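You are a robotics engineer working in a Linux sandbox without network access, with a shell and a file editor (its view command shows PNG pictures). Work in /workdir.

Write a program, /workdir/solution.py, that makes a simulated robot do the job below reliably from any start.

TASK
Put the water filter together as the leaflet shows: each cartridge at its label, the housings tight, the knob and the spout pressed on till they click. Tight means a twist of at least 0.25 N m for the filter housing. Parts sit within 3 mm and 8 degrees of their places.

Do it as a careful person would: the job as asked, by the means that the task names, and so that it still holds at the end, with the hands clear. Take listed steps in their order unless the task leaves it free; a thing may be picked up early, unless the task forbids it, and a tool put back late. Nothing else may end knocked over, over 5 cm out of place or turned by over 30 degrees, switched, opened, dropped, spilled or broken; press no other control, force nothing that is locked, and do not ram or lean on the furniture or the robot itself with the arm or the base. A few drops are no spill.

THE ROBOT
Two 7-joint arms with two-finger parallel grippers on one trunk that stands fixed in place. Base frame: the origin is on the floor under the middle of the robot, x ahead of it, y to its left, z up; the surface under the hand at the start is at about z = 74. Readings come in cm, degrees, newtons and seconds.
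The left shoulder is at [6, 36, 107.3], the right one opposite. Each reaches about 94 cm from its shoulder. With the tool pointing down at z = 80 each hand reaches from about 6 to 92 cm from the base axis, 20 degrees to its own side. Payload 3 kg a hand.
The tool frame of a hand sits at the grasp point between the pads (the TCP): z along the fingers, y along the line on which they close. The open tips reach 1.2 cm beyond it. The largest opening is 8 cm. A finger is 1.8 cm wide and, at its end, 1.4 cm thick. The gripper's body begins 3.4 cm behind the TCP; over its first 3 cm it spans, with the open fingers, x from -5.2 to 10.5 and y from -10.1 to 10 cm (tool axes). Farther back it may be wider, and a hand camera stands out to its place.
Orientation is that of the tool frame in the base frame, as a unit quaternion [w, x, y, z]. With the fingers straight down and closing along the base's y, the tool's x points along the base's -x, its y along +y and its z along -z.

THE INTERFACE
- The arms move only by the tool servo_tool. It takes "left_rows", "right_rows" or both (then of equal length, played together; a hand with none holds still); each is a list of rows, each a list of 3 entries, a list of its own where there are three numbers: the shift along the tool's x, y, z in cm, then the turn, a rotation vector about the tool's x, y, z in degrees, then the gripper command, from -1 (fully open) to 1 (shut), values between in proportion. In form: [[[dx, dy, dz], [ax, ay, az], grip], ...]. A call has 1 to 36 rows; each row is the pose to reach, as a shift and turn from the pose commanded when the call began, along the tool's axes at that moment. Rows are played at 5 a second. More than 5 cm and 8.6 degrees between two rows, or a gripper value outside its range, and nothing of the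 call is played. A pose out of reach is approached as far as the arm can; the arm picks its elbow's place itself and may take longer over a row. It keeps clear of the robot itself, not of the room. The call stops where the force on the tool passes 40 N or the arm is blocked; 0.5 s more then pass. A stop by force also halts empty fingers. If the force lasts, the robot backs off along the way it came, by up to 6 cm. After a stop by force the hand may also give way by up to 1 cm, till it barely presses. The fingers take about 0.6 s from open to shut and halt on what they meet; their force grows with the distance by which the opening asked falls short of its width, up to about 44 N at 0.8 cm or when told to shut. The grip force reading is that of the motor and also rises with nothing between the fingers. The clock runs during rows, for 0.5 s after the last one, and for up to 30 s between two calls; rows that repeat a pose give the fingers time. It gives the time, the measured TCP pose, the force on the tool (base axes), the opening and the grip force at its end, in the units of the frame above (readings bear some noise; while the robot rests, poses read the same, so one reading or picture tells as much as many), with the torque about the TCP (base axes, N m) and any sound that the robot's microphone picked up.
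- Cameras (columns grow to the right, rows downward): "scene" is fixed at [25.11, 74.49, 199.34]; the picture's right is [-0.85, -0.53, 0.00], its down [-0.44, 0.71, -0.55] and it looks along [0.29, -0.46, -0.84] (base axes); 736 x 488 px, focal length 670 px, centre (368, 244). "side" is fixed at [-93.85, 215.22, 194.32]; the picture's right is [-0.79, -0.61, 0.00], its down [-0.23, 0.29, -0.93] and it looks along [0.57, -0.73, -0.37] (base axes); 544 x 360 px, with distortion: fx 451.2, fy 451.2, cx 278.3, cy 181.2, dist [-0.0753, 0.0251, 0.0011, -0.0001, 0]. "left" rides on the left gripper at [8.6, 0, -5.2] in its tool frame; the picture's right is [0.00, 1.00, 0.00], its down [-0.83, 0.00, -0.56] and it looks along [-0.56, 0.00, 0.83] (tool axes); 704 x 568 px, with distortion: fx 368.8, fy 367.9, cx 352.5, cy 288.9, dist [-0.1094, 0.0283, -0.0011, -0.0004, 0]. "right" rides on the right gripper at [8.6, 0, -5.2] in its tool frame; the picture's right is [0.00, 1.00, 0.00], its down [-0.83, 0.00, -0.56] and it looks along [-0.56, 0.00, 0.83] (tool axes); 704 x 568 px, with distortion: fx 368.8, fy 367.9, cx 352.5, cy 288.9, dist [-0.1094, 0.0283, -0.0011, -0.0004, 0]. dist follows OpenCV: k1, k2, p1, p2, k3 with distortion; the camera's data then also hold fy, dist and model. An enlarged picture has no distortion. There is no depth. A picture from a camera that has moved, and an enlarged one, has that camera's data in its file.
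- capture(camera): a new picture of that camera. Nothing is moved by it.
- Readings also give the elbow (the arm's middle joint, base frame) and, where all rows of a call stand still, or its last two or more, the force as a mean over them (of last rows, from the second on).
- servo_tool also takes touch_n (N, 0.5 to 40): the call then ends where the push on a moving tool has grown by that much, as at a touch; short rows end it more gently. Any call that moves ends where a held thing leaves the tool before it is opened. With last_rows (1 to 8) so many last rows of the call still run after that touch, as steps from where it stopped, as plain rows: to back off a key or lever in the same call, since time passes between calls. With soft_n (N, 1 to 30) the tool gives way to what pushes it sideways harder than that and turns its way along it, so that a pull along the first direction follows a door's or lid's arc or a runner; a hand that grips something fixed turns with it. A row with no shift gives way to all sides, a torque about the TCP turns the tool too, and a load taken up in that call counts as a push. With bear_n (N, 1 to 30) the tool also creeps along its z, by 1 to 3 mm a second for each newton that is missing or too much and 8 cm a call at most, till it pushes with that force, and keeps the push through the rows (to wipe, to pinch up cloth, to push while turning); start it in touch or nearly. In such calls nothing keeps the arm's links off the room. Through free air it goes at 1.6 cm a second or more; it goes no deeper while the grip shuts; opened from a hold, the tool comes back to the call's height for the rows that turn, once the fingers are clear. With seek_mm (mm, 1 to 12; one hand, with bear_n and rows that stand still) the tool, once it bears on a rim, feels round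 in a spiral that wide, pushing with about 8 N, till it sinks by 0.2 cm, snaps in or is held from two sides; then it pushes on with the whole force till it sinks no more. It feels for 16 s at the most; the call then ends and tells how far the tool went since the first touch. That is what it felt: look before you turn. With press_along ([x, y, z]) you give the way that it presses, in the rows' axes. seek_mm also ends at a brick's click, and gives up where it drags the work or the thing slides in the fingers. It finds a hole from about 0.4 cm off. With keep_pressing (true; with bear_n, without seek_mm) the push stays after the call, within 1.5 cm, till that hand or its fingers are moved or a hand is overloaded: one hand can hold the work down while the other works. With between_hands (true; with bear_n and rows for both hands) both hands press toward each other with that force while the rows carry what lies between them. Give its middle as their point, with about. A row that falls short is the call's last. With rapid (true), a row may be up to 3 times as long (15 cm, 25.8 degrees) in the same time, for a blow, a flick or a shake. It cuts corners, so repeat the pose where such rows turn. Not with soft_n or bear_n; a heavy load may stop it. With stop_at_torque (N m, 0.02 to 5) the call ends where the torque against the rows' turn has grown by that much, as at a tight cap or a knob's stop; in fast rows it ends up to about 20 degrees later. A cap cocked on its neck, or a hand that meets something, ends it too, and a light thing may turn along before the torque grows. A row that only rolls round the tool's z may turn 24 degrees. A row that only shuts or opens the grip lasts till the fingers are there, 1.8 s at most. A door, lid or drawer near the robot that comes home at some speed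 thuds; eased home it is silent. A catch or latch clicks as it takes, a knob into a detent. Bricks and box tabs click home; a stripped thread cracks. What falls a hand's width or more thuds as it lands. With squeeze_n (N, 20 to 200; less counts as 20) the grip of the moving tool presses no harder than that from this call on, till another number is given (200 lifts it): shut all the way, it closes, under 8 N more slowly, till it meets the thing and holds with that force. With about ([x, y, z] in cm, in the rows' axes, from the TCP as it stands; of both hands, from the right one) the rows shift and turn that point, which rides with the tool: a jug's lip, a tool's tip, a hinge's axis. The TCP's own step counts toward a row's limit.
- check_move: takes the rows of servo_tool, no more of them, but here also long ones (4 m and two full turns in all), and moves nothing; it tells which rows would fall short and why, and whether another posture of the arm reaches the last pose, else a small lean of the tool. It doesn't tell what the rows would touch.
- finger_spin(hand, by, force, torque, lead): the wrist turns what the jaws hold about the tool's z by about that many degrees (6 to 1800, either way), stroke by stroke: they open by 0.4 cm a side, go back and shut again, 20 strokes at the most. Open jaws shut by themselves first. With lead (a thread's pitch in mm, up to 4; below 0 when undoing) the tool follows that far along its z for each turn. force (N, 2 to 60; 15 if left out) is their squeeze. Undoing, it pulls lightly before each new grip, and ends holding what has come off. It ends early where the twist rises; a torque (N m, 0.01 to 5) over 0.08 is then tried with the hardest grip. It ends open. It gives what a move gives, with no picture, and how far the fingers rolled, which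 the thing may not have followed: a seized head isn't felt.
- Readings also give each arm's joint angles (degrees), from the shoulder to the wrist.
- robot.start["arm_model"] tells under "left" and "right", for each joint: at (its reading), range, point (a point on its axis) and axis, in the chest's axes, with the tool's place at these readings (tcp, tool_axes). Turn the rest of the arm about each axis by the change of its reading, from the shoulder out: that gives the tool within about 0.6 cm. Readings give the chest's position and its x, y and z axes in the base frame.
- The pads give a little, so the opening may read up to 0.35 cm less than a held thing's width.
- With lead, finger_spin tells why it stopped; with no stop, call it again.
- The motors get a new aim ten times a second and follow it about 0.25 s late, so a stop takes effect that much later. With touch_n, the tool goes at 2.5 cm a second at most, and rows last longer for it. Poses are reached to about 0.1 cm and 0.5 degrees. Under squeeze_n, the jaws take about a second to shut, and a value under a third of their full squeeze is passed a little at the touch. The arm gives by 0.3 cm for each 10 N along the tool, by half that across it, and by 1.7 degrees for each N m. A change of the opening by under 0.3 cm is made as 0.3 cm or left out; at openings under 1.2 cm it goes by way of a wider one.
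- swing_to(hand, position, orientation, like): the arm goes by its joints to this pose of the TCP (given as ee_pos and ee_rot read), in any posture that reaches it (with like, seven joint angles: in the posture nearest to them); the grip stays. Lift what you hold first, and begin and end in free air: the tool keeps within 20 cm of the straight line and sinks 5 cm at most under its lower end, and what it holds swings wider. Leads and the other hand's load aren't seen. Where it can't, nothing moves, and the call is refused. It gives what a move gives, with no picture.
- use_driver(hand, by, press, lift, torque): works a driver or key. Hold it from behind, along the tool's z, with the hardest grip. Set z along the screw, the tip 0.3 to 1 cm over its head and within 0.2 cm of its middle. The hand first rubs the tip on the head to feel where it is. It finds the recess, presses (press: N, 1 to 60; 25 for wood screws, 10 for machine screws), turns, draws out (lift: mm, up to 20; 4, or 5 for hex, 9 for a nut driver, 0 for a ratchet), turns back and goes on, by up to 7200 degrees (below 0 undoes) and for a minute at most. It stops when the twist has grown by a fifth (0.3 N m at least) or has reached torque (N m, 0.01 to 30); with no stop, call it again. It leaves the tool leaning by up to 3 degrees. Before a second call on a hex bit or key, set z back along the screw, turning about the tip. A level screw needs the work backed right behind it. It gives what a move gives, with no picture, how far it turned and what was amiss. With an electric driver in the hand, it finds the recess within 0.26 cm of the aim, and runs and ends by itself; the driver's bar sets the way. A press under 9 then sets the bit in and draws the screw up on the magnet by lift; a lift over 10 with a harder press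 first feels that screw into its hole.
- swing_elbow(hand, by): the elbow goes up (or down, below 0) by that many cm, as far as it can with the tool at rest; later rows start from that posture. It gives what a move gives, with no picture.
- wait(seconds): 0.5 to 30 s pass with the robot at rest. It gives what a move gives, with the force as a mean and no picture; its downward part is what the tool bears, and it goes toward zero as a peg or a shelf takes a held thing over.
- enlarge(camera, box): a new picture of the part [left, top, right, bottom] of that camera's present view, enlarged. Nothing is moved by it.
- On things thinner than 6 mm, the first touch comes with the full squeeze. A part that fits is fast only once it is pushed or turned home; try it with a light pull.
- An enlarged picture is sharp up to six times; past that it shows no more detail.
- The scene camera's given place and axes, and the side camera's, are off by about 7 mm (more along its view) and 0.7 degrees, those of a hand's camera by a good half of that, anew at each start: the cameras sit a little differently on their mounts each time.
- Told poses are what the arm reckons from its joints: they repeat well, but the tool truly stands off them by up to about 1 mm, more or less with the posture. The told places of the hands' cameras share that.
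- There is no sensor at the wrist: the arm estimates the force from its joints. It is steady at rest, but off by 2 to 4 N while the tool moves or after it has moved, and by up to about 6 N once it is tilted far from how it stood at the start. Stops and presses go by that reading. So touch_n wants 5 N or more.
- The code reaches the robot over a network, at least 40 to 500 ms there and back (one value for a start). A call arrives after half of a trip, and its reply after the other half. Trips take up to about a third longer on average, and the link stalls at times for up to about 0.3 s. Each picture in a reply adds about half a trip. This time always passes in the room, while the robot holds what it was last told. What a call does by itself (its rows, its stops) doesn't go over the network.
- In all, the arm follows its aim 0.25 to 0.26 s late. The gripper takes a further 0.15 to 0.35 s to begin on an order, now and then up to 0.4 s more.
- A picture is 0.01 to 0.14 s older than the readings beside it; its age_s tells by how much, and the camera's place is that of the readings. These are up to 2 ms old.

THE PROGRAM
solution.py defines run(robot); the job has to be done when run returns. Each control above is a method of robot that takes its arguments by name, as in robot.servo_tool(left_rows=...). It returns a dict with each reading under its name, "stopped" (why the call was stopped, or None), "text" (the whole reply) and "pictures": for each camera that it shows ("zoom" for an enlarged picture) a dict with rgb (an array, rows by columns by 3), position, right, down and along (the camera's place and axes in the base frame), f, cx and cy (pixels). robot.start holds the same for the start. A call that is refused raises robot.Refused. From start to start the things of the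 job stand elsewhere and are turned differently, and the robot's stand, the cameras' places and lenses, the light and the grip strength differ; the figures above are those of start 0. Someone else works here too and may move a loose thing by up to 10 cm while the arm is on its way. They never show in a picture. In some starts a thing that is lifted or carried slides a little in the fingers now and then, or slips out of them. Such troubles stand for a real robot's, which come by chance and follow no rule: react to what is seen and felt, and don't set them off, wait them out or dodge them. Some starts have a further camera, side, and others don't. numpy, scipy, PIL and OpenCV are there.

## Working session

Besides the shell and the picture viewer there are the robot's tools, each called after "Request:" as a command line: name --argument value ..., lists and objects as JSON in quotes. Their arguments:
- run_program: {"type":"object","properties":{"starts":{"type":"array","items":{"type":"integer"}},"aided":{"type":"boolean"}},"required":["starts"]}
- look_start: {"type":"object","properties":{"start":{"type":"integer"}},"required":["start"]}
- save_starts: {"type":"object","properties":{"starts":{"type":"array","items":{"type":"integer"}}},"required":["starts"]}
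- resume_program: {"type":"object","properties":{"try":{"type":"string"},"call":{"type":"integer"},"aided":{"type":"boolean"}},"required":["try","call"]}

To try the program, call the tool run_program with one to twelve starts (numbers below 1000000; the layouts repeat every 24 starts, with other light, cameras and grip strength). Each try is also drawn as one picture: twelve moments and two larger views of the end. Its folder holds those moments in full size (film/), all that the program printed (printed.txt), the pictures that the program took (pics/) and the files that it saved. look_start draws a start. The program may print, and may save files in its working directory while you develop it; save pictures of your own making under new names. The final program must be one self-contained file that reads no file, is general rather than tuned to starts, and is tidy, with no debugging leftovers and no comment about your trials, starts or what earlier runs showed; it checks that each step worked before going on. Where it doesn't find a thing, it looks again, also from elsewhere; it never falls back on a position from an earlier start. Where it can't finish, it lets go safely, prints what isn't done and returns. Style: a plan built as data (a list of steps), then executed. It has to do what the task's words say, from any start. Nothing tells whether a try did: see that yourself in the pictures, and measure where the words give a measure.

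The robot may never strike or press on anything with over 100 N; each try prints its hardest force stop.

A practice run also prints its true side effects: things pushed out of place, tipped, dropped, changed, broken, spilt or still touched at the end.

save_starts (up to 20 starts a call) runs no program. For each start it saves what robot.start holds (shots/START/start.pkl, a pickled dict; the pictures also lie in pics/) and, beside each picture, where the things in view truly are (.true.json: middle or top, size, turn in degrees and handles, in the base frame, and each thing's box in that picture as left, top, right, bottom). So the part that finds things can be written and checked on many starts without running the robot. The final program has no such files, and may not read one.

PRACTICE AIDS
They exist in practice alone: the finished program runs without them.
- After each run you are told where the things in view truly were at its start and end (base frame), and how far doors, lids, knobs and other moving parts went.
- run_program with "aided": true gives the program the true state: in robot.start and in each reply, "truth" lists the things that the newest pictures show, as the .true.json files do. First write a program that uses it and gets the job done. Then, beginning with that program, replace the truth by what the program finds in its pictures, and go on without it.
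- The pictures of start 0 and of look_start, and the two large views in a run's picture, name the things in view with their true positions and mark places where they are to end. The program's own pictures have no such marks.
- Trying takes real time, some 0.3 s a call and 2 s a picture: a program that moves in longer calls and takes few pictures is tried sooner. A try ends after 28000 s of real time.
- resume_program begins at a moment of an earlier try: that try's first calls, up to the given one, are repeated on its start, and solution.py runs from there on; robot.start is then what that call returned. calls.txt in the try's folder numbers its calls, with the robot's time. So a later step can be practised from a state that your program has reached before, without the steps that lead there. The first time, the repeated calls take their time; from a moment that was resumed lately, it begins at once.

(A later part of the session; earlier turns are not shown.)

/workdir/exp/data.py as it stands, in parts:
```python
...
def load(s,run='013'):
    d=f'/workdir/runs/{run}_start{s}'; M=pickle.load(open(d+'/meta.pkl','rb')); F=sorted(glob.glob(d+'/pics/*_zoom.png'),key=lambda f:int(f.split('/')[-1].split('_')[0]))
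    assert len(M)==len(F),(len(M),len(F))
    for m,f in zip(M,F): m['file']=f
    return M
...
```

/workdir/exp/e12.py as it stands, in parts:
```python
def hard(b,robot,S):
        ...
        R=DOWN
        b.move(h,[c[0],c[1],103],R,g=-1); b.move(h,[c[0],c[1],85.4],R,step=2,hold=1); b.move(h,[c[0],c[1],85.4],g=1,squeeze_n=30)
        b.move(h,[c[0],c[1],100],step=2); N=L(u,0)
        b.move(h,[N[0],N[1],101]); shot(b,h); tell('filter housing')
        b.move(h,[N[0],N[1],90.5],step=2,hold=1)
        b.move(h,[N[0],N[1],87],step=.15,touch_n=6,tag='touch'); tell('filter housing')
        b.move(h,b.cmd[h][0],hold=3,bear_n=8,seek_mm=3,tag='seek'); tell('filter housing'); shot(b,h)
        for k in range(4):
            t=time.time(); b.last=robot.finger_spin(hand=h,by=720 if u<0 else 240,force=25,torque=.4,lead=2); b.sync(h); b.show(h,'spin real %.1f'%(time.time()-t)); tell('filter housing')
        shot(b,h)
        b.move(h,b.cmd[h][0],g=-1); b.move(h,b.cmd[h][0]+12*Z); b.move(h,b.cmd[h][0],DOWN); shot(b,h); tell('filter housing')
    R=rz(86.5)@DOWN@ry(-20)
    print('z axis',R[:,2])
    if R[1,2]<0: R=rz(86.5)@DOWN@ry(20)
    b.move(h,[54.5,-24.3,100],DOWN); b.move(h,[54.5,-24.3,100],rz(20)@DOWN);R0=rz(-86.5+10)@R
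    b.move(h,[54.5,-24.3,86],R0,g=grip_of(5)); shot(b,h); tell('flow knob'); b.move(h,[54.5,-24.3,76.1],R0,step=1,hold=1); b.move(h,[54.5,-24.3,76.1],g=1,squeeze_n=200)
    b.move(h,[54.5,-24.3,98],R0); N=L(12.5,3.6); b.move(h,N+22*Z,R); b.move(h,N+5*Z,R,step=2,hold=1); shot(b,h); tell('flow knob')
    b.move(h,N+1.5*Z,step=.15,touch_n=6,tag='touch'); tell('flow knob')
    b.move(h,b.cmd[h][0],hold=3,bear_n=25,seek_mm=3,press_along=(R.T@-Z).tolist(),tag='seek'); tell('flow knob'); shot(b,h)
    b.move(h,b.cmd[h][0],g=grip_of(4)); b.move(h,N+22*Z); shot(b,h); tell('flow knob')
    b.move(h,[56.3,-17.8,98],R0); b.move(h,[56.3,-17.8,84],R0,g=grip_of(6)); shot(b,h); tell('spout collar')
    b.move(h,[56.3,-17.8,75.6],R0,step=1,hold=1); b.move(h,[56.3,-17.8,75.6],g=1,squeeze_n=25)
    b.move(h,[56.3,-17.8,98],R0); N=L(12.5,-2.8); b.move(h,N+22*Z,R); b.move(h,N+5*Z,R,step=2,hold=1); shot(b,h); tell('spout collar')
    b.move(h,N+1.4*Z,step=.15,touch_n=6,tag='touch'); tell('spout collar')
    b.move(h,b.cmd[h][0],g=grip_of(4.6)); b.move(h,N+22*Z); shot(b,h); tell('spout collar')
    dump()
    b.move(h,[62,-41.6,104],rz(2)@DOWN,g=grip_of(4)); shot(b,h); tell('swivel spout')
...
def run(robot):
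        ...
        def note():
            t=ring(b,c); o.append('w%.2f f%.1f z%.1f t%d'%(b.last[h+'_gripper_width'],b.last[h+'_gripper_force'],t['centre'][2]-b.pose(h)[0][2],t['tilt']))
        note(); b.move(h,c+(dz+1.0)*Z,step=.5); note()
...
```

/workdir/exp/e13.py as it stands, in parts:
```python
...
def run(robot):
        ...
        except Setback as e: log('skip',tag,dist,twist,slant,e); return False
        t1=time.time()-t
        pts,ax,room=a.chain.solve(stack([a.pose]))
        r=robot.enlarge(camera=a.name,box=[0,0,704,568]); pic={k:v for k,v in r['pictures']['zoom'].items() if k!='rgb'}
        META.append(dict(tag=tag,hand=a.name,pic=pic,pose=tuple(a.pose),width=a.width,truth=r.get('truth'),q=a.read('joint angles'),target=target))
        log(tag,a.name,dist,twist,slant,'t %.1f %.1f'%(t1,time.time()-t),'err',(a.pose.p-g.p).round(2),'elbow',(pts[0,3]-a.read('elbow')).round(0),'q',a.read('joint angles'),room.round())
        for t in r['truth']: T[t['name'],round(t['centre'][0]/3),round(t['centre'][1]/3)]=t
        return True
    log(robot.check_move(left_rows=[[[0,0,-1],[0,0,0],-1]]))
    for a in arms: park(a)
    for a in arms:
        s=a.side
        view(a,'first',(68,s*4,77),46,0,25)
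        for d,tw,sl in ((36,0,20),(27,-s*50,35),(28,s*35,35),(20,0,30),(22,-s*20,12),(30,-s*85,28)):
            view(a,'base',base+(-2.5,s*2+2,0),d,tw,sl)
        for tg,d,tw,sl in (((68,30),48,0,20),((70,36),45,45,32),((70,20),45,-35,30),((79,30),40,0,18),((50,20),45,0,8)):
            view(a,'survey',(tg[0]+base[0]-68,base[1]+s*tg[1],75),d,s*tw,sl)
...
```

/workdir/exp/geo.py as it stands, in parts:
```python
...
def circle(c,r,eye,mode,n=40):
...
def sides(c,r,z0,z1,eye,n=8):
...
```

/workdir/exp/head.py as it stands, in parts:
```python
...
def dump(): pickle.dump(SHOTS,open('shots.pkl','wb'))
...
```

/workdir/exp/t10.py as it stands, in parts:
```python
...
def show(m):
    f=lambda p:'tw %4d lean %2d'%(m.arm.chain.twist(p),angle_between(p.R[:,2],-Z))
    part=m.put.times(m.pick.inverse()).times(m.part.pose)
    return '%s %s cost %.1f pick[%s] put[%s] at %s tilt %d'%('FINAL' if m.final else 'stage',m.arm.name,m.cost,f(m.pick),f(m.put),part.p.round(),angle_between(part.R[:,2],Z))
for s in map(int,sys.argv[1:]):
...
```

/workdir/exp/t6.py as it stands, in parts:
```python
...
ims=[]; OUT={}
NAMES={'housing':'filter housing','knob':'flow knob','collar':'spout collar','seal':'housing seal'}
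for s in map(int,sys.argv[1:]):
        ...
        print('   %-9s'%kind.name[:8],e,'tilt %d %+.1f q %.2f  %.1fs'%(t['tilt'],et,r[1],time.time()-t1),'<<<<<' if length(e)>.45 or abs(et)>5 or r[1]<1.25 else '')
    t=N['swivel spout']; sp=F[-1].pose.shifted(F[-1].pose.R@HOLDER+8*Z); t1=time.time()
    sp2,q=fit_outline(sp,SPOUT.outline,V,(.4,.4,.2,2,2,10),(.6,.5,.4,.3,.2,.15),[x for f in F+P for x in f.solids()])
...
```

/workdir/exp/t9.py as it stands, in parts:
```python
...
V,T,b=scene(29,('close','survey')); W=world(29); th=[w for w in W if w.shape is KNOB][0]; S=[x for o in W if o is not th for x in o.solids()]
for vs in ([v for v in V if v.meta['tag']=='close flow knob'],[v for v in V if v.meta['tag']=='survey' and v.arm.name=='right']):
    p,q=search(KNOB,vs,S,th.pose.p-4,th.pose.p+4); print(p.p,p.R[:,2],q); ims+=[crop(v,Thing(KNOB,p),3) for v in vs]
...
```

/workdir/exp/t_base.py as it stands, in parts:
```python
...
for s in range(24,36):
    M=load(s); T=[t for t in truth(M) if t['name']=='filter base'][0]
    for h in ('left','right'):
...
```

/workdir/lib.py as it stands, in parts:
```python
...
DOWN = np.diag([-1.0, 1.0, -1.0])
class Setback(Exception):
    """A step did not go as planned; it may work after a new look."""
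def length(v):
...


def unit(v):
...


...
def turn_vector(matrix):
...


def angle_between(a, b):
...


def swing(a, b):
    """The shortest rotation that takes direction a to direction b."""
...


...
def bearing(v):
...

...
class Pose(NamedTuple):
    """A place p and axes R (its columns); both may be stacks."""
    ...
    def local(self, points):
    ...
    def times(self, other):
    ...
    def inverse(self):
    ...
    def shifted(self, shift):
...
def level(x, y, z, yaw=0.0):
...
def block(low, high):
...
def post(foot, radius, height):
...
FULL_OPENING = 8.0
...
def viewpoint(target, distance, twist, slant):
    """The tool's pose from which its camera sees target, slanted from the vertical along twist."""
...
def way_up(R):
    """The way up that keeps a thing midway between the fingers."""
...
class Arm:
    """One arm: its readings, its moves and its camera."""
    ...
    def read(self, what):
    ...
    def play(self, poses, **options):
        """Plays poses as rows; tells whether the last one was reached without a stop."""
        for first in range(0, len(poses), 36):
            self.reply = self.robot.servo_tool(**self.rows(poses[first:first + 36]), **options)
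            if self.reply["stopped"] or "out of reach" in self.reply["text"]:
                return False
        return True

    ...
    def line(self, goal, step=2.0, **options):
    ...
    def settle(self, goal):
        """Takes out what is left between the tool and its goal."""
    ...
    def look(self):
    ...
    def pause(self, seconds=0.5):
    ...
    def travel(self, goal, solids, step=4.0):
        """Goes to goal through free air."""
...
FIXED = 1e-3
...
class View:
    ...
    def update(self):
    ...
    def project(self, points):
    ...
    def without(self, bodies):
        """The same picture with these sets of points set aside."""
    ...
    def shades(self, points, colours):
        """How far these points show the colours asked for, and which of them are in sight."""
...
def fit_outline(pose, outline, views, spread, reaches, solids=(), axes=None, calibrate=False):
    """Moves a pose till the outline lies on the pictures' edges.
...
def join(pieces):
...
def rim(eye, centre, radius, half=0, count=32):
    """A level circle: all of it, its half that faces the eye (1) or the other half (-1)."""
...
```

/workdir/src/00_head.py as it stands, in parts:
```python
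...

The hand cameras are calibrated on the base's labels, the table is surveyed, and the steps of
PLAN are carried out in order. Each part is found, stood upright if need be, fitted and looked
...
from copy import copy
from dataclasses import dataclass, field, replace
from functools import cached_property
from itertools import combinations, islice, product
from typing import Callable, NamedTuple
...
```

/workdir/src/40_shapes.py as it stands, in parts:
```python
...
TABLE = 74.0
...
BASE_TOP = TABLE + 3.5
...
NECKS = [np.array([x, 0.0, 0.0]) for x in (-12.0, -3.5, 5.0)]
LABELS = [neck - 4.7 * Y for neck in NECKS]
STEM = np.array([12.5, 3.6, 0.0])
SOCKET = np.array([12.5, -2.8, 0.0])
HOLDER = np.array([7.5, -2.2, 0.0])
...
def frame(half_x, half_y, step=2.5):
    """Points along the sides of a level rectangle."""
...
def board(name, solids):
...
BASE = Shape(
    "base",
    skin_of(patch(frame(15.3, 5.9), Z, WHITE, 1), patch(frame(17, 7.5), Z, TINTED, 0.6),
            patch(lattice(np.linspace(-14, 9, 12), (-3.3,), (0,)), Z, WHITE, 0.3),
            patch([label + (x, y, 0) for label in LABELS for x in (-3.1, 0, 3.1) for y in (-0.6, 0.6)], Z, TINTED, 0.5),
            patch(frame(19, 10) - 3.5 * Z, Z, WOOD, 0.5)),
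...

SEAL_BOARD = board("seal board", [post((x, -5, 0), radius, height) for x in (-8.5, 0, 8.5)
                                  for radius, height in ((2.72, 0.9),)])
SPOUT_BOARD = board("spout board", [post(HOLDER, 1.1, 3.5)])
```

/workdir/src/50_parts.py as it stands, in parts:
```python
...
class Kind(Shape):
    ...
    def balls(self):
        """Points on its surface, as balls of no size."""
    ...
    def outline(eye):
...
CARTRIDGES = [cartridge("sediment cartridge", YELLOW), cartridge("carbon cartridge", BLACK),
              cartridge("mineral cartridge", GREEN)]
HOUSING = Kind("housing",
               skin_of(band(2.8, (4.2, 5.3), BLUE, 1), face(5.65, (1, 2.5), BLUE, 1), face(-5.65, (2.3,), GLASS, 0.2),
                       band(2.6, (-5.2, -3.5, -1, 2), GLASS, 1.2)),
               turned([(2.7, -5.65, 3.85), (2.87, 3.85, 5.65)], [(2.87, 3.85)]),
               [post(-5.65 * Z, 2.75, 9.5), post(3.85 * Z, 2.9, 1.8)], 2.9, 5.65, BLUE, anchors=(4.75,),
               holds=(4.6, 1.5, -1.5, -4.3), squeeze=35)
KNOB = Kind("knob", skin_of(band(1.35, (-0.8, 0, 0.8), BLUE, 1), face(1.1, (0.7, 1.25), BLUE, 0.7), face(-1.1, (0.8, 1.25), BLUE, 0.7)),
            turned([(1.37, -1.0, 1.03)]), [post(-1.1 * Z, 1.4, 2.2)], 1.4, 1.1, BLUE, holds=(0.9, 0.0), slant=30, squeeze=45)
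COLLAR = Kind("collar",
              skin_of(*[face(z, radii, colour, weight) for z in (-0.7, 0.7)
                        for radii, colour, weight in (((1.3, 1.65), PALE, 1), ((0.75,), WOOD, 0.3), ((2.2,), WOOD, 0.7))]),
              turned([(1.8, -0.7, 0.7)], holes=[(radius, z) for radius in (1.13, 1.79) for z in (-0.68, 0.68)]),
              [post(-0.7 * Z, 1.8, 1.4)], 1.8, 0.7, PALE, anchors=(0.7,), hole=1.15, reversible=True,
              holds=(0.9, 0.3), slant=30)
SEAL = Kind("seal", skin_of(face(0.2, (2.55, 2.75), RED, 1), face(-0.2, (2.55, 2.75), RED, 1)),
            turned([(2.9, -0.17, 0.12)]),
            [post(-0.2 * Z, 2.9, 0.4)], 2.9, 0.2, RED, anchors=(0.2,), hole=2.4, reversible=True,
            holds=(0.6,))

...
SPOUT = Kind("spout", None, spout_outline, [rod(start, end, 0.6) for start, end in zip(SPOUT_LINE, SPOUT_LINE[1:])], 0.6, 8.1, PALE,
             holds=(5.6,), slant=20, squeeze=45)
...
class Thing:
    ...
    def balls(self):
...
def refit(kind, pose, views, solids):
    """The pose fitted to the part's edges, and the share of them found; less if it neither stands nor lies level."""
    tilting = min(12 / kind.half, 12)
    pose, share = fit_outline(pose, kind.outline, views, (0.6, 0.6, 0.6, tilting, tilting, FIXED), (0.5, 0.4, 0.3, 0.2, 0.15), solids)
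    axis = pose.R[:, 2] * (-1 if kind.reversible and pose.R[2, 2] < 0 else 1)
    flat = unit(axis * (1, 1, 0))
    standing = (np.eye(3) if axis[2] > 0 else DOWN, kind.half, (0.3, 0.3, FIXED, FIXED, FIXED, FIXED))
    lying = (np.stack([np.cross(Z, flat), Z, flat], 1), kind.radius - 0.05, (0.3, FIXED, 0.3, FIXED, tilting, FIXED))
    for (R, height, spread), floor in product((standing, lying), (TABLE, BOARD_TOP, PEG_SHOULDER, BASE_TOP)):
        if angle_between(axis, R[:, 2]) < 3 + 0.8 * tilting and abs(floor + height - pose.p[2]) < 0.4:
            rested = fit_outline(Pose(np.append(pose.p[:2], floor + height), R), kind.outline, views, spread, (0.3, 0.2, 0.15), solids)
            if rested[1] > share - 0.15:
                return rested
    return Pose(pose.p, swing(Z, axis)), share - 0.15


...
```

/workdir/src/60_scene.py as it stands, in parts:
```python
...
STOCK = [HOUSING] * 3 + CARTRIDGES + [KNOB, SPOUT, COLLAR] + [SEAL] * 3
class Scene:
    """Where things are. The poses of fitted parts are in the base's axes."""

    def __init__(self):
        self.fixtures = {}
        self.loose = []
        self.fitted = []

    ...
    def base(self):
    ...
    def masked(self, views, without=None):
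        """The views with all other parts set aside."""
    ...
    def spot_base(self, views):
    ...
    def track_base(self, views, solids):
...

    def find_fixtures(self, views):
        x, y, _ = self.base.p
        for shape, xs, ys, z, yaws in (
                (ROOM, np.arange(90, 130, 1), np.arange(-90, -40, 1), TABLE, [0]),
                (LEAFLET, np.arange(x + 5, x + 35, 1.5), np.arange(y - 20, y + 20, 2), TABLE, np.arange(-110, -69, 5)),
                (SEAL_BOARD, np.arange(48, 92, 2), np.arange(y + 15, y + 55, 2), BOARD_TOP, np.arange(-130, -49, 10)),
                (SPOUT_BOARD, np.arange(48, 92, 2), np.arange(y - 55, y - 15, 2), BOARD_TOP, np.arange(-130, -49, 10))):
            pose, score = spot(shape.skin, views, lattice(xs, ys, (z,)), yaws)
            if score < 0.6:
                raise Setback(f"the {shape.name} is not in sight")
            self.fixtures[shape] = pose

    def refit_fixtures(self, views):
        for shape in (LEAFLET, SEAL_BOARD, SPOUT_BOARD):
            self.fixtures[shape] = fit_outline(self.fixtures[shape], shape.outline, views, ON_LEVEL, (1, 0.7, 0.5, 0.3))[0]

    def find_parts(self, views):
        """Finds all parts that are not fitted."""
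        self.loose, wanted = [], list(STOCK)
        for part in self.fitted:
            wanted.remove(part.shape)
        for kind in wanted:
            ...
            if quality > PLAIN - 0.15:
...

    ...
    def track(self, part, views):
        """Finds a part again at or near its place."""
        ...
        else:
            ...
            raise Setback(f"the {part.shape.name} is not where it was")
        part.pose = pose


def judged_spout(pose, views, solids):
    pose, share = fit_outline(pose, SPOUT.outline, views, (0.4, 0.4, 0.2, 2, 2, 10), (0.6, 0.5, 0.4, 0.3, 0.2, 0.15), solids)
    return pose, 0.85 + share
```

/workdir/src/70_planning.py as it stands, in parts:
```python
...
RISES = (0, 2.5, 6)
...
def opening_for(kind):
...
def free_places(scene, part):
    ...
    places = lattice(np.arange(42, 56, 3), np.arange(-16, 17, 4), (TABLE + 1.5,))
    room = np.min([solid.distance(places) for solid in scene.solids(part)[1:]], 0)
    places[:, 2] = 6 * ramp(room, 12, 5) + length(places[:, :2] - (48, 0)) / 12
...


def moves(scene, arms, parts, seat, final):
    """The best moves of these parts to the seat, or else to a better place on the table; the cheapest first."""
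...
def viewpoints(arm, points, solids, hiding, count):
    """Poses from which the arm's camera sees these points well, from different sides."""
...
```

```bash
cd /workdir; python3 - <<'E'
import re
p='src/60_scene.py'; s=open(p).read()
s=s.replace('''    def find_fixtures(self, views):''','''    def read_labels(self, views):
        """The cartridge that belongs on each neck, by its label's colour."""
        def share(kind, label):
            shares, seen = join([view.shades(self.base.place(label + frame(3.3, 0.7, 0.5)), kind.colour) for view in views])
            return shares[seen].mean()

        return max(permutations(CARTRIDGES), key=lambda kinds: sum(map(share, kinds, LABELS)))

    def find_fixtures(self, views):''')
open(p,'w').write(s)
p='src/00_head.py'; s=open(p).read()
s=s.replace('from dataclasses import dataclass, field, replace','from dataclasses import dataclass').replace('combinations, islice, product','islice, permutations, product')
open(p,'w').write(s)
p='src/40_shapes.py'; s=open(p).read()
s=s.replace('''SEAL_BOARD = board("seal board", [post((x, -5, 0), radius, height) for x in (-8.5, 0, 8.5)
                                  for radius, height in ((2.72, 0.9),)])''','''SEAL_BOARD = board("seal board", [post((x, -5, 0), 2.72, 0.9) for x in (-8.5, 0, 8.5)])''')
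open(p,'w').write(s)
p='src/70_planning.py'; s=open(p).read()
s=s.replace('''    room = np.min([solid.distance(places) for solid in scene.solids(part)[1:]], 0)''','''    room = np.min([gaps for solid in scene.solids(part) if (gaps := solid.distance(places)).max() > 2], 0)''')
open(p,'w').write(s)
p='src/50_parts.py'; s=open(p).read()
s=s.replace('''            holds=(0.6,))''','''            holds=(0.55,), slant=20)''')
open(p,'w').write(s)
E
cat > src/80_fitting.py <<'E'


# ---------------------------------------------------------------------- what the hands do close up

def take_firmly(arm, kind):
    arm.grip(0, squeeze_n=kind.squeeze)
    arm.pause()
    if not 2 * min(kind.radius, kind.half) - 0.6 < arm.width < 2 * kind.radius + 0.3:
        raise Setback(f"the fingers missed the {kind.name}")


def take_lightly(arm, kind):
    """Closes just so far that the soft ring is held and stays round."""
    opening = 2 * kind.radius - 0.04
    for _ in range(10):
        arm.grip(opening)
        arm.pause()
        force = arm.read("gripper_force")
        if 0.3 <= force <= 2.2 and abs(arm.width - opening) < 0.15:
            return
        opening += 0.012 if force > 1 else -0.015
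        arm.grip(opening + 0.6)
    raise Setback(f"the {kind.name} could not be held")


def downward(arm):
    return (arm.pose.R.T @ -Z).tolist()


def lower(arm, goal):
    """Lowers the tool toward goal and a little beyond, till it touches; gives its height over goal."""
    arm.line(goal.shifted(-0.5 * Z), step=0.4, touch_n=6)
    check_hold(arm)
    return arm.pose.p[2] - goal.p[2]


def check_hold(arm):
    if "left the tool" in (arm.reply["stopped"] or "") and arm.held.shape is not SEAL or arm.width < 0.5:
        raise Setback(f"the {arm.held.shape.name} slipped out of the fingers")


def slip_on(arm, goal):
    """Lowers the held part onto or into its place, feeling for the way where it meets a rim."""
    for _ in range(3):
        if lower(arm, goal) < 0.4:
            return
        arm.play([arm.pose] * 4, bear_n=8, seek_mm=4, press_along=downward(arm))
        goal = Pose(np.append(arm.pose.p[:2], goal.p[2]), goal.R)
    raise Setback(f"the {arm.held.shape.name} does not go on")


def lay_round(arm, goal):
    arm.line(goal, step=0.4)


def screw_on(arm, goal):
    slip_on(arm, goal)
    for _ in range(4):
        arm.reply = arm.robot.finger_spin(hand=arm.name, by=720, force=25, torque=0.4, lead=3)
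        arm.opening = arm.width
        if "rose to the torque" in arm.reply["text"]:
            return
    raise Setback("the housing does not get tight")


def press_on(arm, goal):
    slip_on(arm, goal)
    for force in (25, 30):
        arm.play([arm.pose] * 15, bear_n=force, press_along=downward(arm))
        if "heard" in arm.reply["text"]:
            return
    raise Setback(f"the {arm.held.shape.name} does not click")


class Step(NamedTuple):
    """One part to fit. Heights are counted from its seat, where its middle ends in the base's axes."""
    name: str
    kind: Kind          # None for the cartridge that the label at this seat asks for
    seat: np.ndarray
    entry: float        # the height at which it is just clear of what it goes on
    rest: float         # the height to which it is lowered
    fit: Callable


PLAN = [
    *[Step(f"seal round neck {k + 1}", SEAL, NECKS[k] + 0.2 * Z, 2.8, 0.55, lay_round) for k in (2, 1, 0)],
    *[Step(f"cartridge at label {k + 1}", None, NECKS[k] + 4.75 * Z, 2.8, 0, slip_on) for k in (0, 1, 2)],
    *[Step(f"housing tight on neck {k + 1}", HOUSING, NECKS[k] + 6.05 * Z, 9.1, 0.75, screw_on) for k in (0, 1, 2)],
    Step("knob clicked on its stem", KNOB, STEM + 1.1 * Z, 1.6, 0.3, press_on),
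    Step("collar over the socket", COLLAR, SOCKET + 0.7 * Z, 2.2, 0.1, slip_on),
    Step("spout clicked into the socket", SPOUT, SOCKET + 7.8 * Z, 2.5, 0.3, press_on),
]
E
cat > src/90_job.py <<'E'


# ------------------------------------------------------------------------------------- the job

ATTEMPTS = 10
UNSEEN = [block((30, -200, 0), (200, 200, 92)), block((76, -200, 0), (200, 200, 101)), block((-100, -200, 0), (200, -52, 300))]
CLUTTER = block((30, -200, 0), (200, 200, 87))

# For the left hand, and mirrored for the right: a target from the base's middle, distance, twist and slant.
SURVEY = [((0, 30, -2), 48, 0, 20), ((2, 36, -2), 45, 45, 32), ((2, 20, -2), 45, -35, 30), ((11, 30, -2), 40, 0, 18),
          ((-18, 20, -2), 45, 0, 8)]
CALIBRATION = [((-2.5, 2, 0), *way) for way in ((36, 0, 20), (27, -50, 35), (28, 35, 35), (20, 0, 30), (22, -20, 12), (30, -85, 28))]


class Job:
    def __init__(self, robot):
        self.arms = [Arm(robot, name) for name in ("left", "right")]
        self.scene = Scene()
        self.cartridges = None

    def park(self, arm, solids):
        place = Pose(np.array([36.0, arm.side * 38, 108]), DOWN)
        if length(arm.pose.p - place.p) > 1:
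            arm.opening = FULL_OPENING
            arm.travel(place, solids)

    def make_room(self, arm, solids):
        for other in self.arms:
            if other is not arm:
                self.park(other, solids)

    def tour(self, arm, poses, solids):
        """The views from those of these poses that the arm gets to."""
        self.make_room(arm, solids)
        views = []
        for pose in poses:
            try:
                arm.travel(pose, solids)
            except Setback:
                continue
            views.append(arm.look())
        return views

    def round_base(self, arm, ways):
        return [viewpoint(self.scene.base.p + np.multiply(target, (1, arm.side, 1)), distance, arm.side * twist, slant)
                for target, distance, twist, slant in ways]

    def survey(self):
        """Looks over the whole table with both hands and finds everything anew."""
        scene, views = self.scene, []
        for arm in self.arms:
            views += self.tour(arm, [viewpoint(np.array([68, 4 * arm.side, BASE_TOP]), 46, 0, 25)], UNSEEN)
            scene.spot_base(views)
            views += self.tour(arm, self.round_base(arm, SURVEY), UNSEEN)
        scene.find_fixtures(views)
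        if self.cartridges is None:
            for arm in reversed(self.arms):
                self.calibrate(arm)
            for view in views:
                view.update()
        scene.track_base(scene.masked(views), [])
        scene.refit_fixtures(views)
        scene.find_parts(views)

    def calibrate(self, arm):
        """Finds how the hand's camera sits, from the base's labels seen from several sides."""
        scene = self.scene
        spout = Thing(SPOUT, scene.fixtures[SPOUT_BOARD].times(level(*HOLDER + SPOUT.half * Z)))
        views = self.tour(arm, self.round_base(arm, CALIBRATION), scene.solids() + spout.solids() + [CLUTTER])
        pose, share = fit_outline(scene.base, BASE.outline, views, (1, 1, 0.03, FIXED, FIXED, 3),
                                  (1.2, 1, 0.7, 0.5, 0.3, 0.2, 0.12, 0.1), calibrate=True)
        if len(views) < 4 or share < 0.6:
            raise Setback(f"the {arm.name} camera could not be calibrated")
        scene.fixtures[BASE], self.labels = Pose(np.append(pose.p[:2], BASE_TOP), pose.R), scene.read_labels(views)
        if arm is self.arms[0]:
            self.cartridges = self.labels

    def inspect(self, arm, thing, without):
        """Two close views of a part, from different sides."""
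        poses = viewpoints(arm, thing.balls[::3, :3], self.scene.solids(), self.scene.solids(without), 2)
        return self.tour(arm, poses, self.scene.solids())

    def choose(self, step, arms, parts):
        """The best next move: straight to the seat if that can be, else to a better place."""
        seat = self.scene.base.times(level(*step.seat + step.rest * Z))
        found = moves(self.scene, arms, parts, seat, True) or moves(self.scene, arms, parts, seat, False)
        if not found:
            raise Setback(f"no {step.kind.name} can be taken")
        return found[0]

    def take(self, move):
        """Goes to the part, sees that it is still there, grips it and lifts it."""
        arm, part, scene = move.arm, move.part, self.scene
        kind, grip = part.shape, part.pose.inverse().times(move.pick)
        arm.opening = opening_for(kind)
        arm.travel(move.pick.shifted(RISES[-1] * way_up(move.pick.R)), scene.solids())
        scene.confirm(part, arm.look())
        pick = part.pose.times(grip)
        if not arm.line(pick.shifted(1.5 * way_up(pick.R)), step=0.5, touch_n=9) or not arm.line(pick, step=0.4, touch_n=7):
            raise Setback(f"the fingers met something on their way to the {kind.name}")
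        arm.settle(pick)
        (take_lightly if kind is SEAL else take_firmly)(arm, kind)
        held = arm.pose.inverse().times(part.pose)
        arm.held = Thing(kind, held.shifted(-held.p[1] * Y))
        scene.loose.remove(part)
        arm.line(pick.shifted((4.5 if kind is SPOUT else 2.5) * way_up(pick.R)), step=0.5)
        check_hold(arm)

    def aim(self, arm, put, target):
        """The tool's pose near put that brings the held part's axis and middle to target's."""
        axis = put.R @ arm.held.pose.R[:, 2]
        R = swing(axis, np.sign(axis @ target.R[:, 2]) * target.R[:, 2]) @ put.R
        return Pose(target.p - R @ arm.held.pose.p, R)

    def fit(self, move, step):
        """Carries the held part over its seat, lines it up by a picture of both, and fits it."""
        arm, scene = move.arm, self.scene
        put = scene.base.inverse().times(move.put)
        seat, hover = level(*step.seat + step.rest * Z), (step.entry - step.rest + 1.5) * Z
        goal = scene.base.times(self.aim(arm, put, seat))
        arm.travel(goal.shifted(hover), scene.solids(), step=2.5)
        for _ in range(4):
            view = arm.look()
            scene.see_held(arm, view)
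            scene.track_base([view.without([arm.pose.place(arm.held.balls[:, :3])])] if not step.kind.hole else [view], scene.solids())
            goal = scene.base.times(self.aim(arm, put, seat))
            off = length(goal.shifted(hover).p - arm.pose.p)
            arm.line(goal.shifted(hover), step=1)
            if off < 0.4:
                break
        arm.settle(goal.shifted(hover))
        step.fit(arm, goal)
        self.let_go(arm, hover[2] + 2)

    def set_down(self, move):
        """Sets the held part on the table, to be taken anew."""
        arm, scene = move.arm, self.scene
        target = move.put.times(move.pick.inverse()).times(move.part.pose)
        arm.travel(move.put.shifted(3 * Z), scene.solids(), step=2.5)
        scene.see_held(arm, arm.look())
        goal = self.aim(arm, move.put, target)
        arm.line(goal.shifted(1.5 * Z), step=1)
        lower(arm, goal)
        scene.loose.append(Thing(move.part.shape, at_rest(move.part.shape, arm.pose.times(arm.held.pose))))
        self.let_go(arm, RISES[-1])

    def let_go(self, arm, rise):
        opening, arm.held = opening_for(arm.held.shape) - 0.3, None
        arm.grip(max(opening, arm.width))
        arm.line(arm.pose.shifted(rise * way_up(arm.pose.R)), step=1.2)

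    def check(self, arm, step):
        """Sees that the part is at its seat."""
        scene = self.scene
        part = Thing(step.kind, level(*step.seat))
        scene.fitted.append(part)
        seen = Thing(step.kind, scene.base.times(part.pose))
        views = self.inspect(arm, seen, part)
        scene.fitted.remove(part)
        scene.track_base(scene.masked(views), scene.solids() + seen.solids())
        scene.check_seat(part, views)
        scene.fitted.append(part)

    def attempt(self, step):
        """Makes one move with the step's part; tells whether that fitted it."""
        scene = self.scene
        move = self.choose(step, self.arms, [part for part in scene.loose if part.shape is step.kind])
        scene.track(move.part, self.inspect(move.arm, move.part, move.part))
        move = self.choose(step, [move.arm], [move.part])
        self.take(move)
        if not move.final:
            self.set_down(move)
            return False
        self.fit(move, step)
        self.check(move.arm, step)
        return True

    def recover(self):
        for arm in self.arms:
            if arm.held:
                self.let_go(arm, 4)
            elif arm.pose.p[2] < 92:
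                arm.grip(min(arm.width + 1.2, FULL_OPENING))
                arm.line(arm.pose.shifted(4 * way_up(arm.pose.R)), step=1.2)

    def carry_out(self, step):
        lost = self.cartridges is None
        for _ in range(ATTEMPTS):
            try:
                if lost:
                    self.survey()
                    lost = False
                if step.kind is None:
                    step = step._replace(kind=self.cartridges[np.argmin(length(np.array(NECKS) - step.seat))])
                if self.attempt(step):
                    return True
            except Setback as setback:
                print(f"{step.name}: {setback}")
                self.recover()
                lost = True
        return False


def run(robot):
    job = Job(robot)
    for number, step in enumerate(PLAN):
        if not job.carry_out(step):
            print("Not done:", "; ".join(step.name for step in PLAN[number:]))
            break
    for arm in job.arms:
        job.park(arm, job.scene.solids())
E
python3 - <<'E'
p='/workdir/src/60_scene.py'; s=open(p).read()
s=s.replace('''        part.pose = pose


def judged_spout''','''        part.pose = pose

    def confirm(self, part, view):
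        """Corrects a part's place by a picture from just above it."""
        kind, views, solids = part.shape, self.masked([view], part), self.solids(part)
        spread = (0.3, 0.3, FIXED, FIXED, FIXED, 4 if kind is SPOUT or 20 < part.tilt < 160 else FIXED)
        pose, share = fit_outline(part.pose, kind.outline, views, spread, (0.5, 0.35, 0.25, 0.15, 0.1), solids, axes=np.eye(3))
        if share < 0.3 or length(pose.p - part.pose.p) > 0.7:
            raise Setback(f"the {kind.name} is not where it was")
        part.pose = pose

    def see_held(self, arm, view):
        """Corrects how the held part sits between the fingers."""
        kind, start = arm.held.shape, arm.pose.times(arm.held.pose)
        pose, share = fit_outline(start, kind.outline, [view], (0.4, 0.03, 0.4, FIXED, 5, FIXED), (0.6, 0.45, 0.3, 0.2, 0.12, 0.1), axes=arm.pose.R)
        if share < 0.3:
            raise Setback(f"the {kind.name} is not seen in the fingers")
        arm.held.pose = arm.pose.inverse().times(pose)

    def check_seat(self, part, views):
        kind, seat = part.shape, self.base.times(part.pose)
        pose, share = fit_outline(seat, kind.outline, views, (0.3, 0.3, 0.4, 5, 5, 8 if kind is SPOUT else FIXED),
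                                  (0.5, 0.4, 0.3, 0.2, 0.15, 0.1), self.solids())
        if share < 0.3 or length(pose.p - seat.p) > 0.3 or length(turn_vector(seat.R.T @ pose.R)) > 8:
            raise Setback(f"the {kind.name} does not sit at its place")


def at_rest(kind, pose):
    """The pose in which a part comes to rest on the table when it is let go of in this one."""
    axis = pose.R[:, 2]
    if abs(axis[2]) > 0.7:
        return Pose(np.append(pose.p[:2], TABLE + kind.half), swing(Z, np.sign(axis[2]) * Z))
    return Pose(np.append(pose.p[:2], TABLE + kind.radius), swing(Z, unit(axis * (1, 1, 0))))


def judged_spout''')
open(p,'w').write(s)
E
mkdir -p dev; cat > dev/log.py <<'E'


# ===== development logging =====
import time as _time, pickle as _pickle, traceback as _tb, os as _os, builtins as _b
np.set_printoptions(precision=2, suppress=True, linewidth=200)
_LOG = open('log.txt', 'w'); _S = dict(clock=0, n=0, calls=0, truth={}, meta=[], job=None, quiet=0); _T0 = _time.time()
_NAMES = {'housing': 'filter housing', 'knob': 'flow knob', 'collar': 'spout collar', 'seal': 'housing seal', 'spout': 'swivel spout', 'base': 'filter base'}
def log(*a): _b.print('%5.0f c%-4d' % (_S['clock'], _S['calls']), *a, file=_LOG); _LOG.flush()
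def print(*a): log('!!!', *a); _b.print(*a)
def _true(name, p):
    c = [t for t in _S['truth'].get(_NAMES.get(name, name), [])]
    if not c: return ''
    t = min(c, key=lambda t: length(np.array(t['centre']) - p))
    return 'TRUE d %s tilt %s yaw %s' % (np.array(t['centre']) - p, t.get('tilt'), t.get('yaw'))
class _Robot:
    def __init__(s, r): s._r = r; s.start = r.start; s.Refused = r.Refused
    def __getattr__(s, name):
        def call(**k):
            r = getattr(s._r, name)(**k); _S['calls'] += 1; _S['clock'] = r.get('clock', _S['clock'])
            if r.get('truth'):
                T = {}
                for t in r['truth']: T.setdefault(t['name'], []).append(t)
                _S['truth'].update(T)
            if name in ('servo_tool', 'finger_spin', 'wait'):
                opts = {a: (np.round(b, 2).tolist() if a == 'press_along' else b) for a, b in k.items() if not a.endswith('rows')}
                h = k.get('hand') or ('left' if 'left_rows' in k else 'right' if 'right_rows' in k else _S.get('h', 'left')); _S['h'] = h
                extra = [l for l in r['text'].split('\n') if any(w in l for w in ('heard', 'since the', 'reach', 'rolled', 'short'))]
                if opts and name != 'wait' or r['stopped'] or extra or r[h + '_gripper_force'] > .25 and name == 'wait':
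                    log('    ', name[:5], h[0], opts, np.array(r[h + '_ee_pos']), 'F', r[h + '_force'], 'w', r[h + '_gripper_width'], 'gf', r[h + '_gripper_force'], (r['stopped'] or '')[:90], *[e[:150] for e in extra])
            return r
        return call
def _wrap(owner, name, before=None, after=None):
    f = getattr(owner, name) if not isinstance(owner, dict) else owner[name]
    def g(*a, **k):
        if before: before(*a, **k)
        t = _time.process_time(); r = f(*a, **k)
        if after: after(r, _time.process_time() - t, *a, **k)
        return r
    if isinstance(owner, dict): owner[name] = g
    else: setattr(owner, name, g)
def _looked(v, t, arm):
    v.number = _S['calls']; j = _S['job']
    _S['meta'].append(dict(call=v.number, hand=arm.name, told=tuple(v.told), f=v.focal, middle=v.middle, pose=tuple(arm.pose), width=arm.width, mount=arm.mount.copy(), white=arm.white,
        held=arm.held and (arm.held.shape.name, tuple(arm.held.pose)), truth=dict(_S['truth']), tag=_S.get('tag'),
        fixtures={k.name: tuple(p) for k, p in j.scene.fixtures.items()}, loose=[(p.shape.name, tuple(p.pose)) for p in j.scene.loose], fitted=[(p.shape.name, tuple(p.pose)) for p in j.scene.fitted]))
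    _pickle.dump(_S['meta'], open('meta.pkl', 'wb'))
_wrap(Arm, 'look', after=_looked)
def _draw(tag, views, pose, outline):
    for v in views[:2]:
        im = np.clip((v.rgb - 5) * (200 / np.percentile(v.rgb, 98)), 0, 255).astype('u1'); im[v.open == 0] = im[v.open == 0] * .8
        for q in v.project(pose.place(outline(pose.local(v.pose.p))[0])):
            if abs(q).max() < 3000: cv2.circle(im, (int(q[0] * 16), int(q[1] * 16)), 18, (255, 0, 255), -1, cv2.LINE_AA, 4)
        cv2.putText(im, '%d %s' % (v.number, tag), (5, 25), 0, .8, (255, 255, 0), 2)
        cv2.imwrite('d%04d_%s.jpg' % (v.number, tag), im[:, :, ::-1])
def _fitted(r, t, pose, outline, views, spread, reaches, *a, **k):
    caller = _tb.extract_stack(limit=4)[-3].name
    if caller in ('refit', 'refit_fixtures'): return
    name = next((s.name for s in [BASE, *STOCK] if s.outline is outline), '?'); R = k.get('axes', np.eye(3))
    log('  fit', caller, name, [v.number for v in views[:3]], 'share %.2f' % r[1], 'moved', (r[0].p - pose.p) @ R, turn_vector(r[0].R @ pose.R.T) @ R, 'at', r[0].p, _true(name, r[0].place((0, -3.6, 0) if name == 'spout' else (0, 0, 0))),
        ('yaw %.1f' % bearing(r[0].R[:, 0])) if name in ('base', 'spout') else '')
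    if len(views) < 3: _draw(caller + '_' + name.split()[0], views, r[0], outline)
_wrap(globals(), 'fit_outline', after=_fitted)
def _parts(r, t, scene, views):
    log('parts (%.0f s cpu, total %.0f)' % (t, _time.process_time()))
    for p in scene.loose: log('    ', p.shape.name, p.pose.p, 'tilt %.0f' % p.tilt, _true(p.shape.name, p.pose.p))
_wrap(Scene, 'find_parts', after=_parts)
def _tracked(r, t, scene, p, views):
    log('  track', p.shape.name, p.pose.p, 'tilt %.0f' % p.tilt, _true(p.shape.name, p.pose.p), '%.1fs' % t); _draw('track', views, p.pose, p.shape.outline)
_wrap(Scene, 'track', after=_tracked)
def _chosen(m, t, *a):
    f = lambda p: 'tw %d lean %d' % (m.arm.chain.twist(p), angle_between(p.R[:, 2], -Z))
    log('  move', 'FINAL' if m.final else 'stage', m.arm.name, m.part.shape.name, m.part.pose.p, 'cost %.1f pick[%s] put[%s]' % (m.cost, f(m.pick), f(m.put)), m.put.p, '%.1fs' % t)
_wrap(Job, 'choose', after=_chosen)
_wrap(Job, 'carry_out', before=lambda j, s: (log('=====', s.name, 'real %.0f cpu %.0f' % (_time.time() - _T0, _time.process_time())), _S.update(tag=s.name)))
_wrap(Job, '__init__', after=lambda r, t, j, robot: _S.update(job=j))
_wrap(Job, 'calibrate', after=lambda r, t, j, arm: log('mount', arm.name, arm.mount))
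_travel = Arm.travel
def _travel_logged(arm, *a, **k):
    try: return _travel(arm, *a, **k)
    except Setback as e: log('  travel failed:', e); raise
Arm.travel = _travel_logged
_run = run
def run(robot):
    try: _run(_Robot(robot))
    except BaseException: log(_tb.format_exc()); raise
    finally: log('END real %.0f cpu %.0f' % (_time.time() - _T0, _time.process_time()))
E
cat > dev/lax.py <<'E'

ATTEMPTS = 4
_check_seat = Scene.check_seat
def _lax(scene, part, views):
    try: _check_seat(scene, part, views)
    except Setback as e: log('LAX', e)
Scene.check_seat = _lax
E
./build.sh dev/log.py dev/lax.py; python3 -c "import solution"; rm -f log.txt; cat exp/o1.txt | head -0; cd exp; OMP_NUM_THREADS=1 OPENBLAS_NUM_THREADS=1 timeout 500 python3 t10.py 27 30 31 32 33
```

```text
27 [65.73 -0.02 77.52]
  seal     1.2s FINAL left cost 1.5 pick[tw    0 lean  0] put[tw   22 lean  0] at [66. -5. 78.] tilt 0
  seal     0.7s FINAL left cost 1.7 pick[tw   37 lean  0] put[tw  -29 lean  0] at [66.  3. 78.] tilt 0
  seal     0.4s FINAL left cost 2.0 pick[tw  -22 lean  0] put[tw   22 lean  0] at [66. 12. 78.] tilt 0
  sediment 0.4s FINAL left cost 0.0 pick[tw    0 lean  0] put[tw    0 lean  0] at [66. 12. 82.] tilt 0
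  carbon c 0.5s FINAL left cost 0.3 pick[tw   22 lean  0] put[tw    0 lean  0] at [66.  3. 82.] tilt 0
  mineral  0.4s FINAL left cost 0.3 pick[tw    0 lean  0] put[tw    0 lean  0] at [66. -5. 82.] tilt 0
  housing  3.6s stage right cost 13.7 pick[tw   -1 lean  8] put[tw   89 lean  0] at [45.  4. 77.] tilt 90
                 stage left cost 3.3 pick[tw   90 lean 39] put[tw  -75 lean 50] at [45.  4. 80.] tilt 0
                 FINAL left cost 0.0 pick[tw    0 lean  0] put[tw    0 lean  0] at [66. 12. 84.] tilt 0
  housing  2.4s stage right cost 14.7 pick[tw  -77 lean  7] put[tw   89 lean  0] at [45.  4. 77.] tilt 89
                 stage right cost 3.3 pick[tw  -89 lean 39] put[tw   75 lean 50] at [45.  4. 80.] tilt 0
                 FINAL left cost 0.2 pick[tw    0 lean  0] put[tw  -22 lean  0] at [66.  3. 84.] tilt 0
  housing  1.5s stage right cost 15.3 pick[tw   14 lean 12] put[tw   90 lean  9] at [45.  4. 77.] tilt 90
                 stage right cost 3.3 pick[tw  -90 lean 39] put[tw   75 lean 50] at [45.  4. 80.] tilt 0
                 FINAL left cost 0.2 pick[tw    0 lean  0] put[tw  -22 lean  0] at [66. -5. 84.] tilt 0
  knob     0.9s FINAL right cost 1.9 pick[tw  -44 lean 19] put[tw  -14 lean 19] at [ 69. -13.  79.] tilt 0
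  collar   0.6s FINAL left cost 2.7 pick[tw    0 lean 20] put[tw   22 lean 19] at [ 63. -13.  78.] tilt 0
  spout    0.2s FINAL right cost 2.1 pick[tw   89 lean  0] put[tw   90 lean  0] at [ 63. -13.  86.] tilt 0
30 [67.96 -0.03 77.53]
  seal     0.9s FINAL left cost 1.2 pick[tw   -7 lean  0] put[tw   18 lean  0] at [68. -5. 78.] tilt 0
  seal     0.7s FINAL left cost 1.3 pick[tw   -7 lean  0] put[tw  -33 lean  0] at [68.  3. 78.] tilt 0
  seal     0.3s FINAL left cost 1.7 pick[tw  -30 lean  0] put[tw   18 lean  0] at [69. 12. 78.] tilt 0
  sediment 0.4s FINAL left cost 0.0 pick[tw  -14 lean  0] put[tw   -3 lean  0] at [69. 12. 82.] tilt 0
  carbon c 0.4s FINAL left cost 0.3 pick[tw   15 lean  0] put[tw   -3 lean  0] at [68.  3. 82.] tilt 0
  mineral  1.9s stage left cost 4.2 pick[tw   82 lean 19] put[tw   59 lean 70] at [48. -0. 79.] tilt 180
                 FINAL left cost 0.3 pick[tw    0 lean  0] put[tw   -3 lean  0] at [68. -5. 82.] tilt 0
  housing  0.2s FINAL right cost 1.9 pick[tw  -22 lean  0] put[tw   -3 lean  0] at [69. 12. 84.] tilt 0
  housing  0.1s FINAL right cost 0.2 pick[tw    0 lean  0] put[tw   18 lean  0] at [68.  3. 84.] tilt 0
  housing  1.4s stage right cost 15.7 pick[tw   -2 lean 10] put[tw   90 lean  9] at [48.  0. 77.] tilt 90
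                 stage left cost 2.8 pick[tw   89 lean 39] put[tw  -75 lean 50] at [48.  0. 80.] tilt 0
                 FINAL left cost 0.2 pick[tw    0 lean  0] put[tw  -26 lean  0] at [68. -5. 84.] tilt 0
  knob     0.7s FINAL right cost 1.8 pick[tw    0 lean 19] put[tw  -18 lean 20] at [ 71. -13.  79.] tilt 0
  collar   0.8s FINAL left cost 2.7 pick[tw   -7 lean 20] put[tw   18 lean 19] at [ 64. -12.  78.] tilt 0
  spout    0.2s FINAL right cost 2.1 pick[tw   90 lean  0] put[tw   86 lean  0] at [ 64. -12.  86.] tilt 0
31 [68.58 -0.61 77.51]
  seal     1.4s FINAL left cost 1.2 pick[tw    0 lean  0] put[tw   27 lean  0] at [69. -6. 78.] tilt 0
  seal     0.7s FINAL left cost 1.2 pick[tw    0 lean  0] put[tw  -24 lean  0] at [68.  3. 78.] tilt 0
  seal     0.4s FINAL left cost 1.2 pick[tw   -7 lean  0] put[tw    5 lean  0] at [68. 11. 78.] tilt 0
  sediment 0.3s FINAL left cost 0.2 pick[tw   30 lean 10] put[tw    5 lean  9] at [68. 11. 82.] tilt 0
  carbon c 0.3s FINAL left cost 0.8 pick[tw    0 lean 20] put[tw   35 lean 19] at [68.  3. 82.] tilt 0
  mineral  1.9s stage left cost 3.4 pick[tw   88 lean 40] put[tw  -75 lean 50] at [48. -0. 79.] tilt 180
                 FINAL left cost 0.3 pick[tw    0 lean  0] put[tw    5 lean  0] at [69. -6. 82.] tilt 0
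  housing  3.6s stage right cost 12.6 pick[tw   41 lean  0] put[tw   89 lean  0] at [48.  0. 77.] tilt 89
                 stage left cost 2.8 pick[tw  -90 lean 39] put[tw  -75 lean 50] at [48.  0. 80.] tilt 0
                 FINAL left cost 0.0 pick[tw    0 lean  0] put[tw    5 lean  0] at [68. 11. 84.] tilt 0
  housing  2.2s stage right cost 15.0 pick[tw   19 lean 11] put[tw   89 lean  0] at [48.  0. 77.] tilt 89
                 stage right cost 2.8 pick[tw   90 lean 39] put[tw   74 lean 50] at [48.  0. 80.] tilt 0
                 FINAL left cost 0.2 pick[tw    0 lean  0] put[tw  -17 lean  0] at [68.  3. 84.] tilt 0
  housing  0.6s stage right cost 4.1 pick[tw  -31 lean 30] put[tw   75 lean 59] at [48. -0. 80.] tilt 0
                 FINAL left cost 0.2 pick[tw    0 lean  0] put[tw  -17 lean  0] at [69. -6. 84.] tilt 0
  knob     0.8s FINAL right cost 2.3 pick[tw   14 lean 19] put[tw   -9 lean 20] at [ 73. -13.  79.] tilt 0
  collar   0.6s FINAL left cost 2.7 pick[tw    0 lean 20] put[tw   27 lean 19] at [ 67. -13.  78.] tilt 0
  spout    0.2s FINAL right cost 2.1 pick[tw   89 lean  0] put[tw   95 lean  0] at [ 67. -13.  86.] tilt 0
32 [65.02  4.8  77.53]
  seal     0.8s FINAL left cost 1.2 pick[tw    0 lean  0] put[tw   17 lean  0] at [65. -0. 78.] tilt 0
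  seal     0.5s FINAL left cost 1.2 pick[tw    7 lean  0] put[tw  -35 lean  0] at [65.  8. 78.] tilt 0
  seal     0.3s FINAL left cost 1.4 pick[tw  -37 lean  0] put[tw   17 lean  0] at [66. 17. 78.] tilt 0
  sediment 0.3s FINAL left cost 0.1 pick[tw   30 lean  0] put[tw   -5 lean  0] at [66. 17. 82.] tilt 0
  carbon c 0.3s FINAL left cost 0.3 pick[tw    0 lean  0] put[tw   -5 lean  0] at [65.  8. 82.] tilt 0
  mineral  0.3s FINAL left cost 0.3 pick[tw    0 lean  0] put[tw   -5 lean  0] at [65. -0. 82.] tilt 0
  housing  1.7s stage right cost 0.4 pick[tw    0 lean  0] put[tw    0 lean  0] at [45.  4. 80.] tilt 0
                 FINAL left cost 0.0 pick[tw    0 lean  0] put[tw   -5 lean  0] at [66. 17. 84.] tilt 0
  housing  2.5s stage right cost 13.0 pick[tw   53 lean  0] put[tw   90 lean  0] at [45.  4. 77.] tilt 89
                 stage right cost 3.3 pick[tw   89 lean 39] put[tw   74 lean 50] at [45.  4. 80.] tilt 0
                 FINAL left cost 0.2 pick[tw    0 lean  0] put[tw  -27 lean  0] at [65.  8. 84.] tilt 0
  housing  1.6s stage right cost 13.3 pick[tw   68 lean  0] put[tw   89 lean  0] at [45.  4. 77.] tilt 89
                 stage right cost 3.3 pick[tw  -90 lean 39] put[tw   74 lean 50] at [45.  4. 80.] tilt 0
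                 FINAL left cost 0.2 pick[tw    0 lean  0] put[tw  -27 lean  0] at [65. -0. 84.] tilt 0
  knob     0.8s FINAL right cost 1.9 pick[tw   14 lean 19] put[tw  -20 lean 20] at [67. -8. 79.] tilt 0
  collar   0.7s FINAL left cost 2.7 pick[tw    0 lean 20] put[tw   17 lean 19] at [61. -7. 78.] tilt 0
  spout    0.2s FINAL right cost 2.1 pick[tw   89 lean  0] put[tw   84 lean  0] at [61. -7. 86.] tilt 0
33 [72.22 -5.9  77.51]
  seal     7.5s stage left cost 2.8 pick[tw    0 lean  9] put[tw    0 lean  9] at [48.  0. 75.] tilt 19
                 stage left cost 4.1 pick[tw   -7 lean 10] put[tw    0 lean  9] at [48. 16. 75.] tilt 19
                 stage left cost 4.1 pick[tw   -7 lean  9] put[tw    0 lean  9] at [ 48. -16.  75.] tilt 19
                 NONE [array([ 48., -16.,  74.]), array([48., 16., 74.]), array([48.,  0., 74.])]
  seal     0.4s NONE [array([48., 16., 74.]), array([48.,  0., 74.])]
  seal     0.2s NONE [array([48.,  0., 74.])]
  sediment 0.3s FINAL left cost 0.1 pick[tw   44 lean  0] put[tw    1 lean  0] at [72.  6. 82.] tilt 0
  carbon c 0.3s FINAL left cost 0.7 pick[tw  -15 lean 20] put[tw   31 lean 19] at [72. -2. 82.] tilt 0
  mineral  0.3s FINAL left cost 1.1 pick[tw    0 lean 10] put[tw  -43 lean  9] at [ 72. -11.  82.] tilt 0
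  housing  1.1s stage right cost 2.4 pick[tw   19 lean 30] put[tw    0 lean 59] at [48.  0. 80.] tilt 0
                 FINAL left cost 0.0 pick[tw    0 lean  0] put[tw    1 lean  0] at [72.  6. 84.] tilt 0
  housing  1.9s stage right cost 14.3 pick[tw    3 lean 14] put[tw   90 lean  0] at [48.  0. 77.] tilt 89
                 stage left cost 2.8 pick[tw  -90 lean 39] put[tw  -75 lean 50] at [48.  0. 80.] tilt 0
                 FINAL right cost 0.2 pick[tw    0 lean  0] put[tw  -21 lean  0] at [72. -2. 84.] tilt 0
  housing  1.3s stage right cost 15.0 pick[tw   70 lean 15] put[tw   89 lean  0] at [48. -0. 77.] tilt 89
                 stage right cost 2.8 pick[tw   90 lean 39] put[tw   74 lean 50] at [48.  0. 80.] tilt 0
                 FINAL right cost 0.2 pick[tw    0 lean  0] put[tw  -21 lean  0] at [ 72. -11.  84.] tilt 0
  knob     0.7s FINAL right cost 2.1 pick[tw   22 lean 20] put[tw   68 lean 19] at [ 76. -18.  79.] tilt 0
  collar   0.6s FINAL right cost 4.4 pick[tw  136 lean  6] put[tw   23 lean 29] at [ 70. -18.  78.] tilt 0
  spout    0.2s FINAL right cost 2.1 pick[tw   88 lean  0] put[tw   91 lean  0] at [ 70. -18.  86.] tilt 0
```

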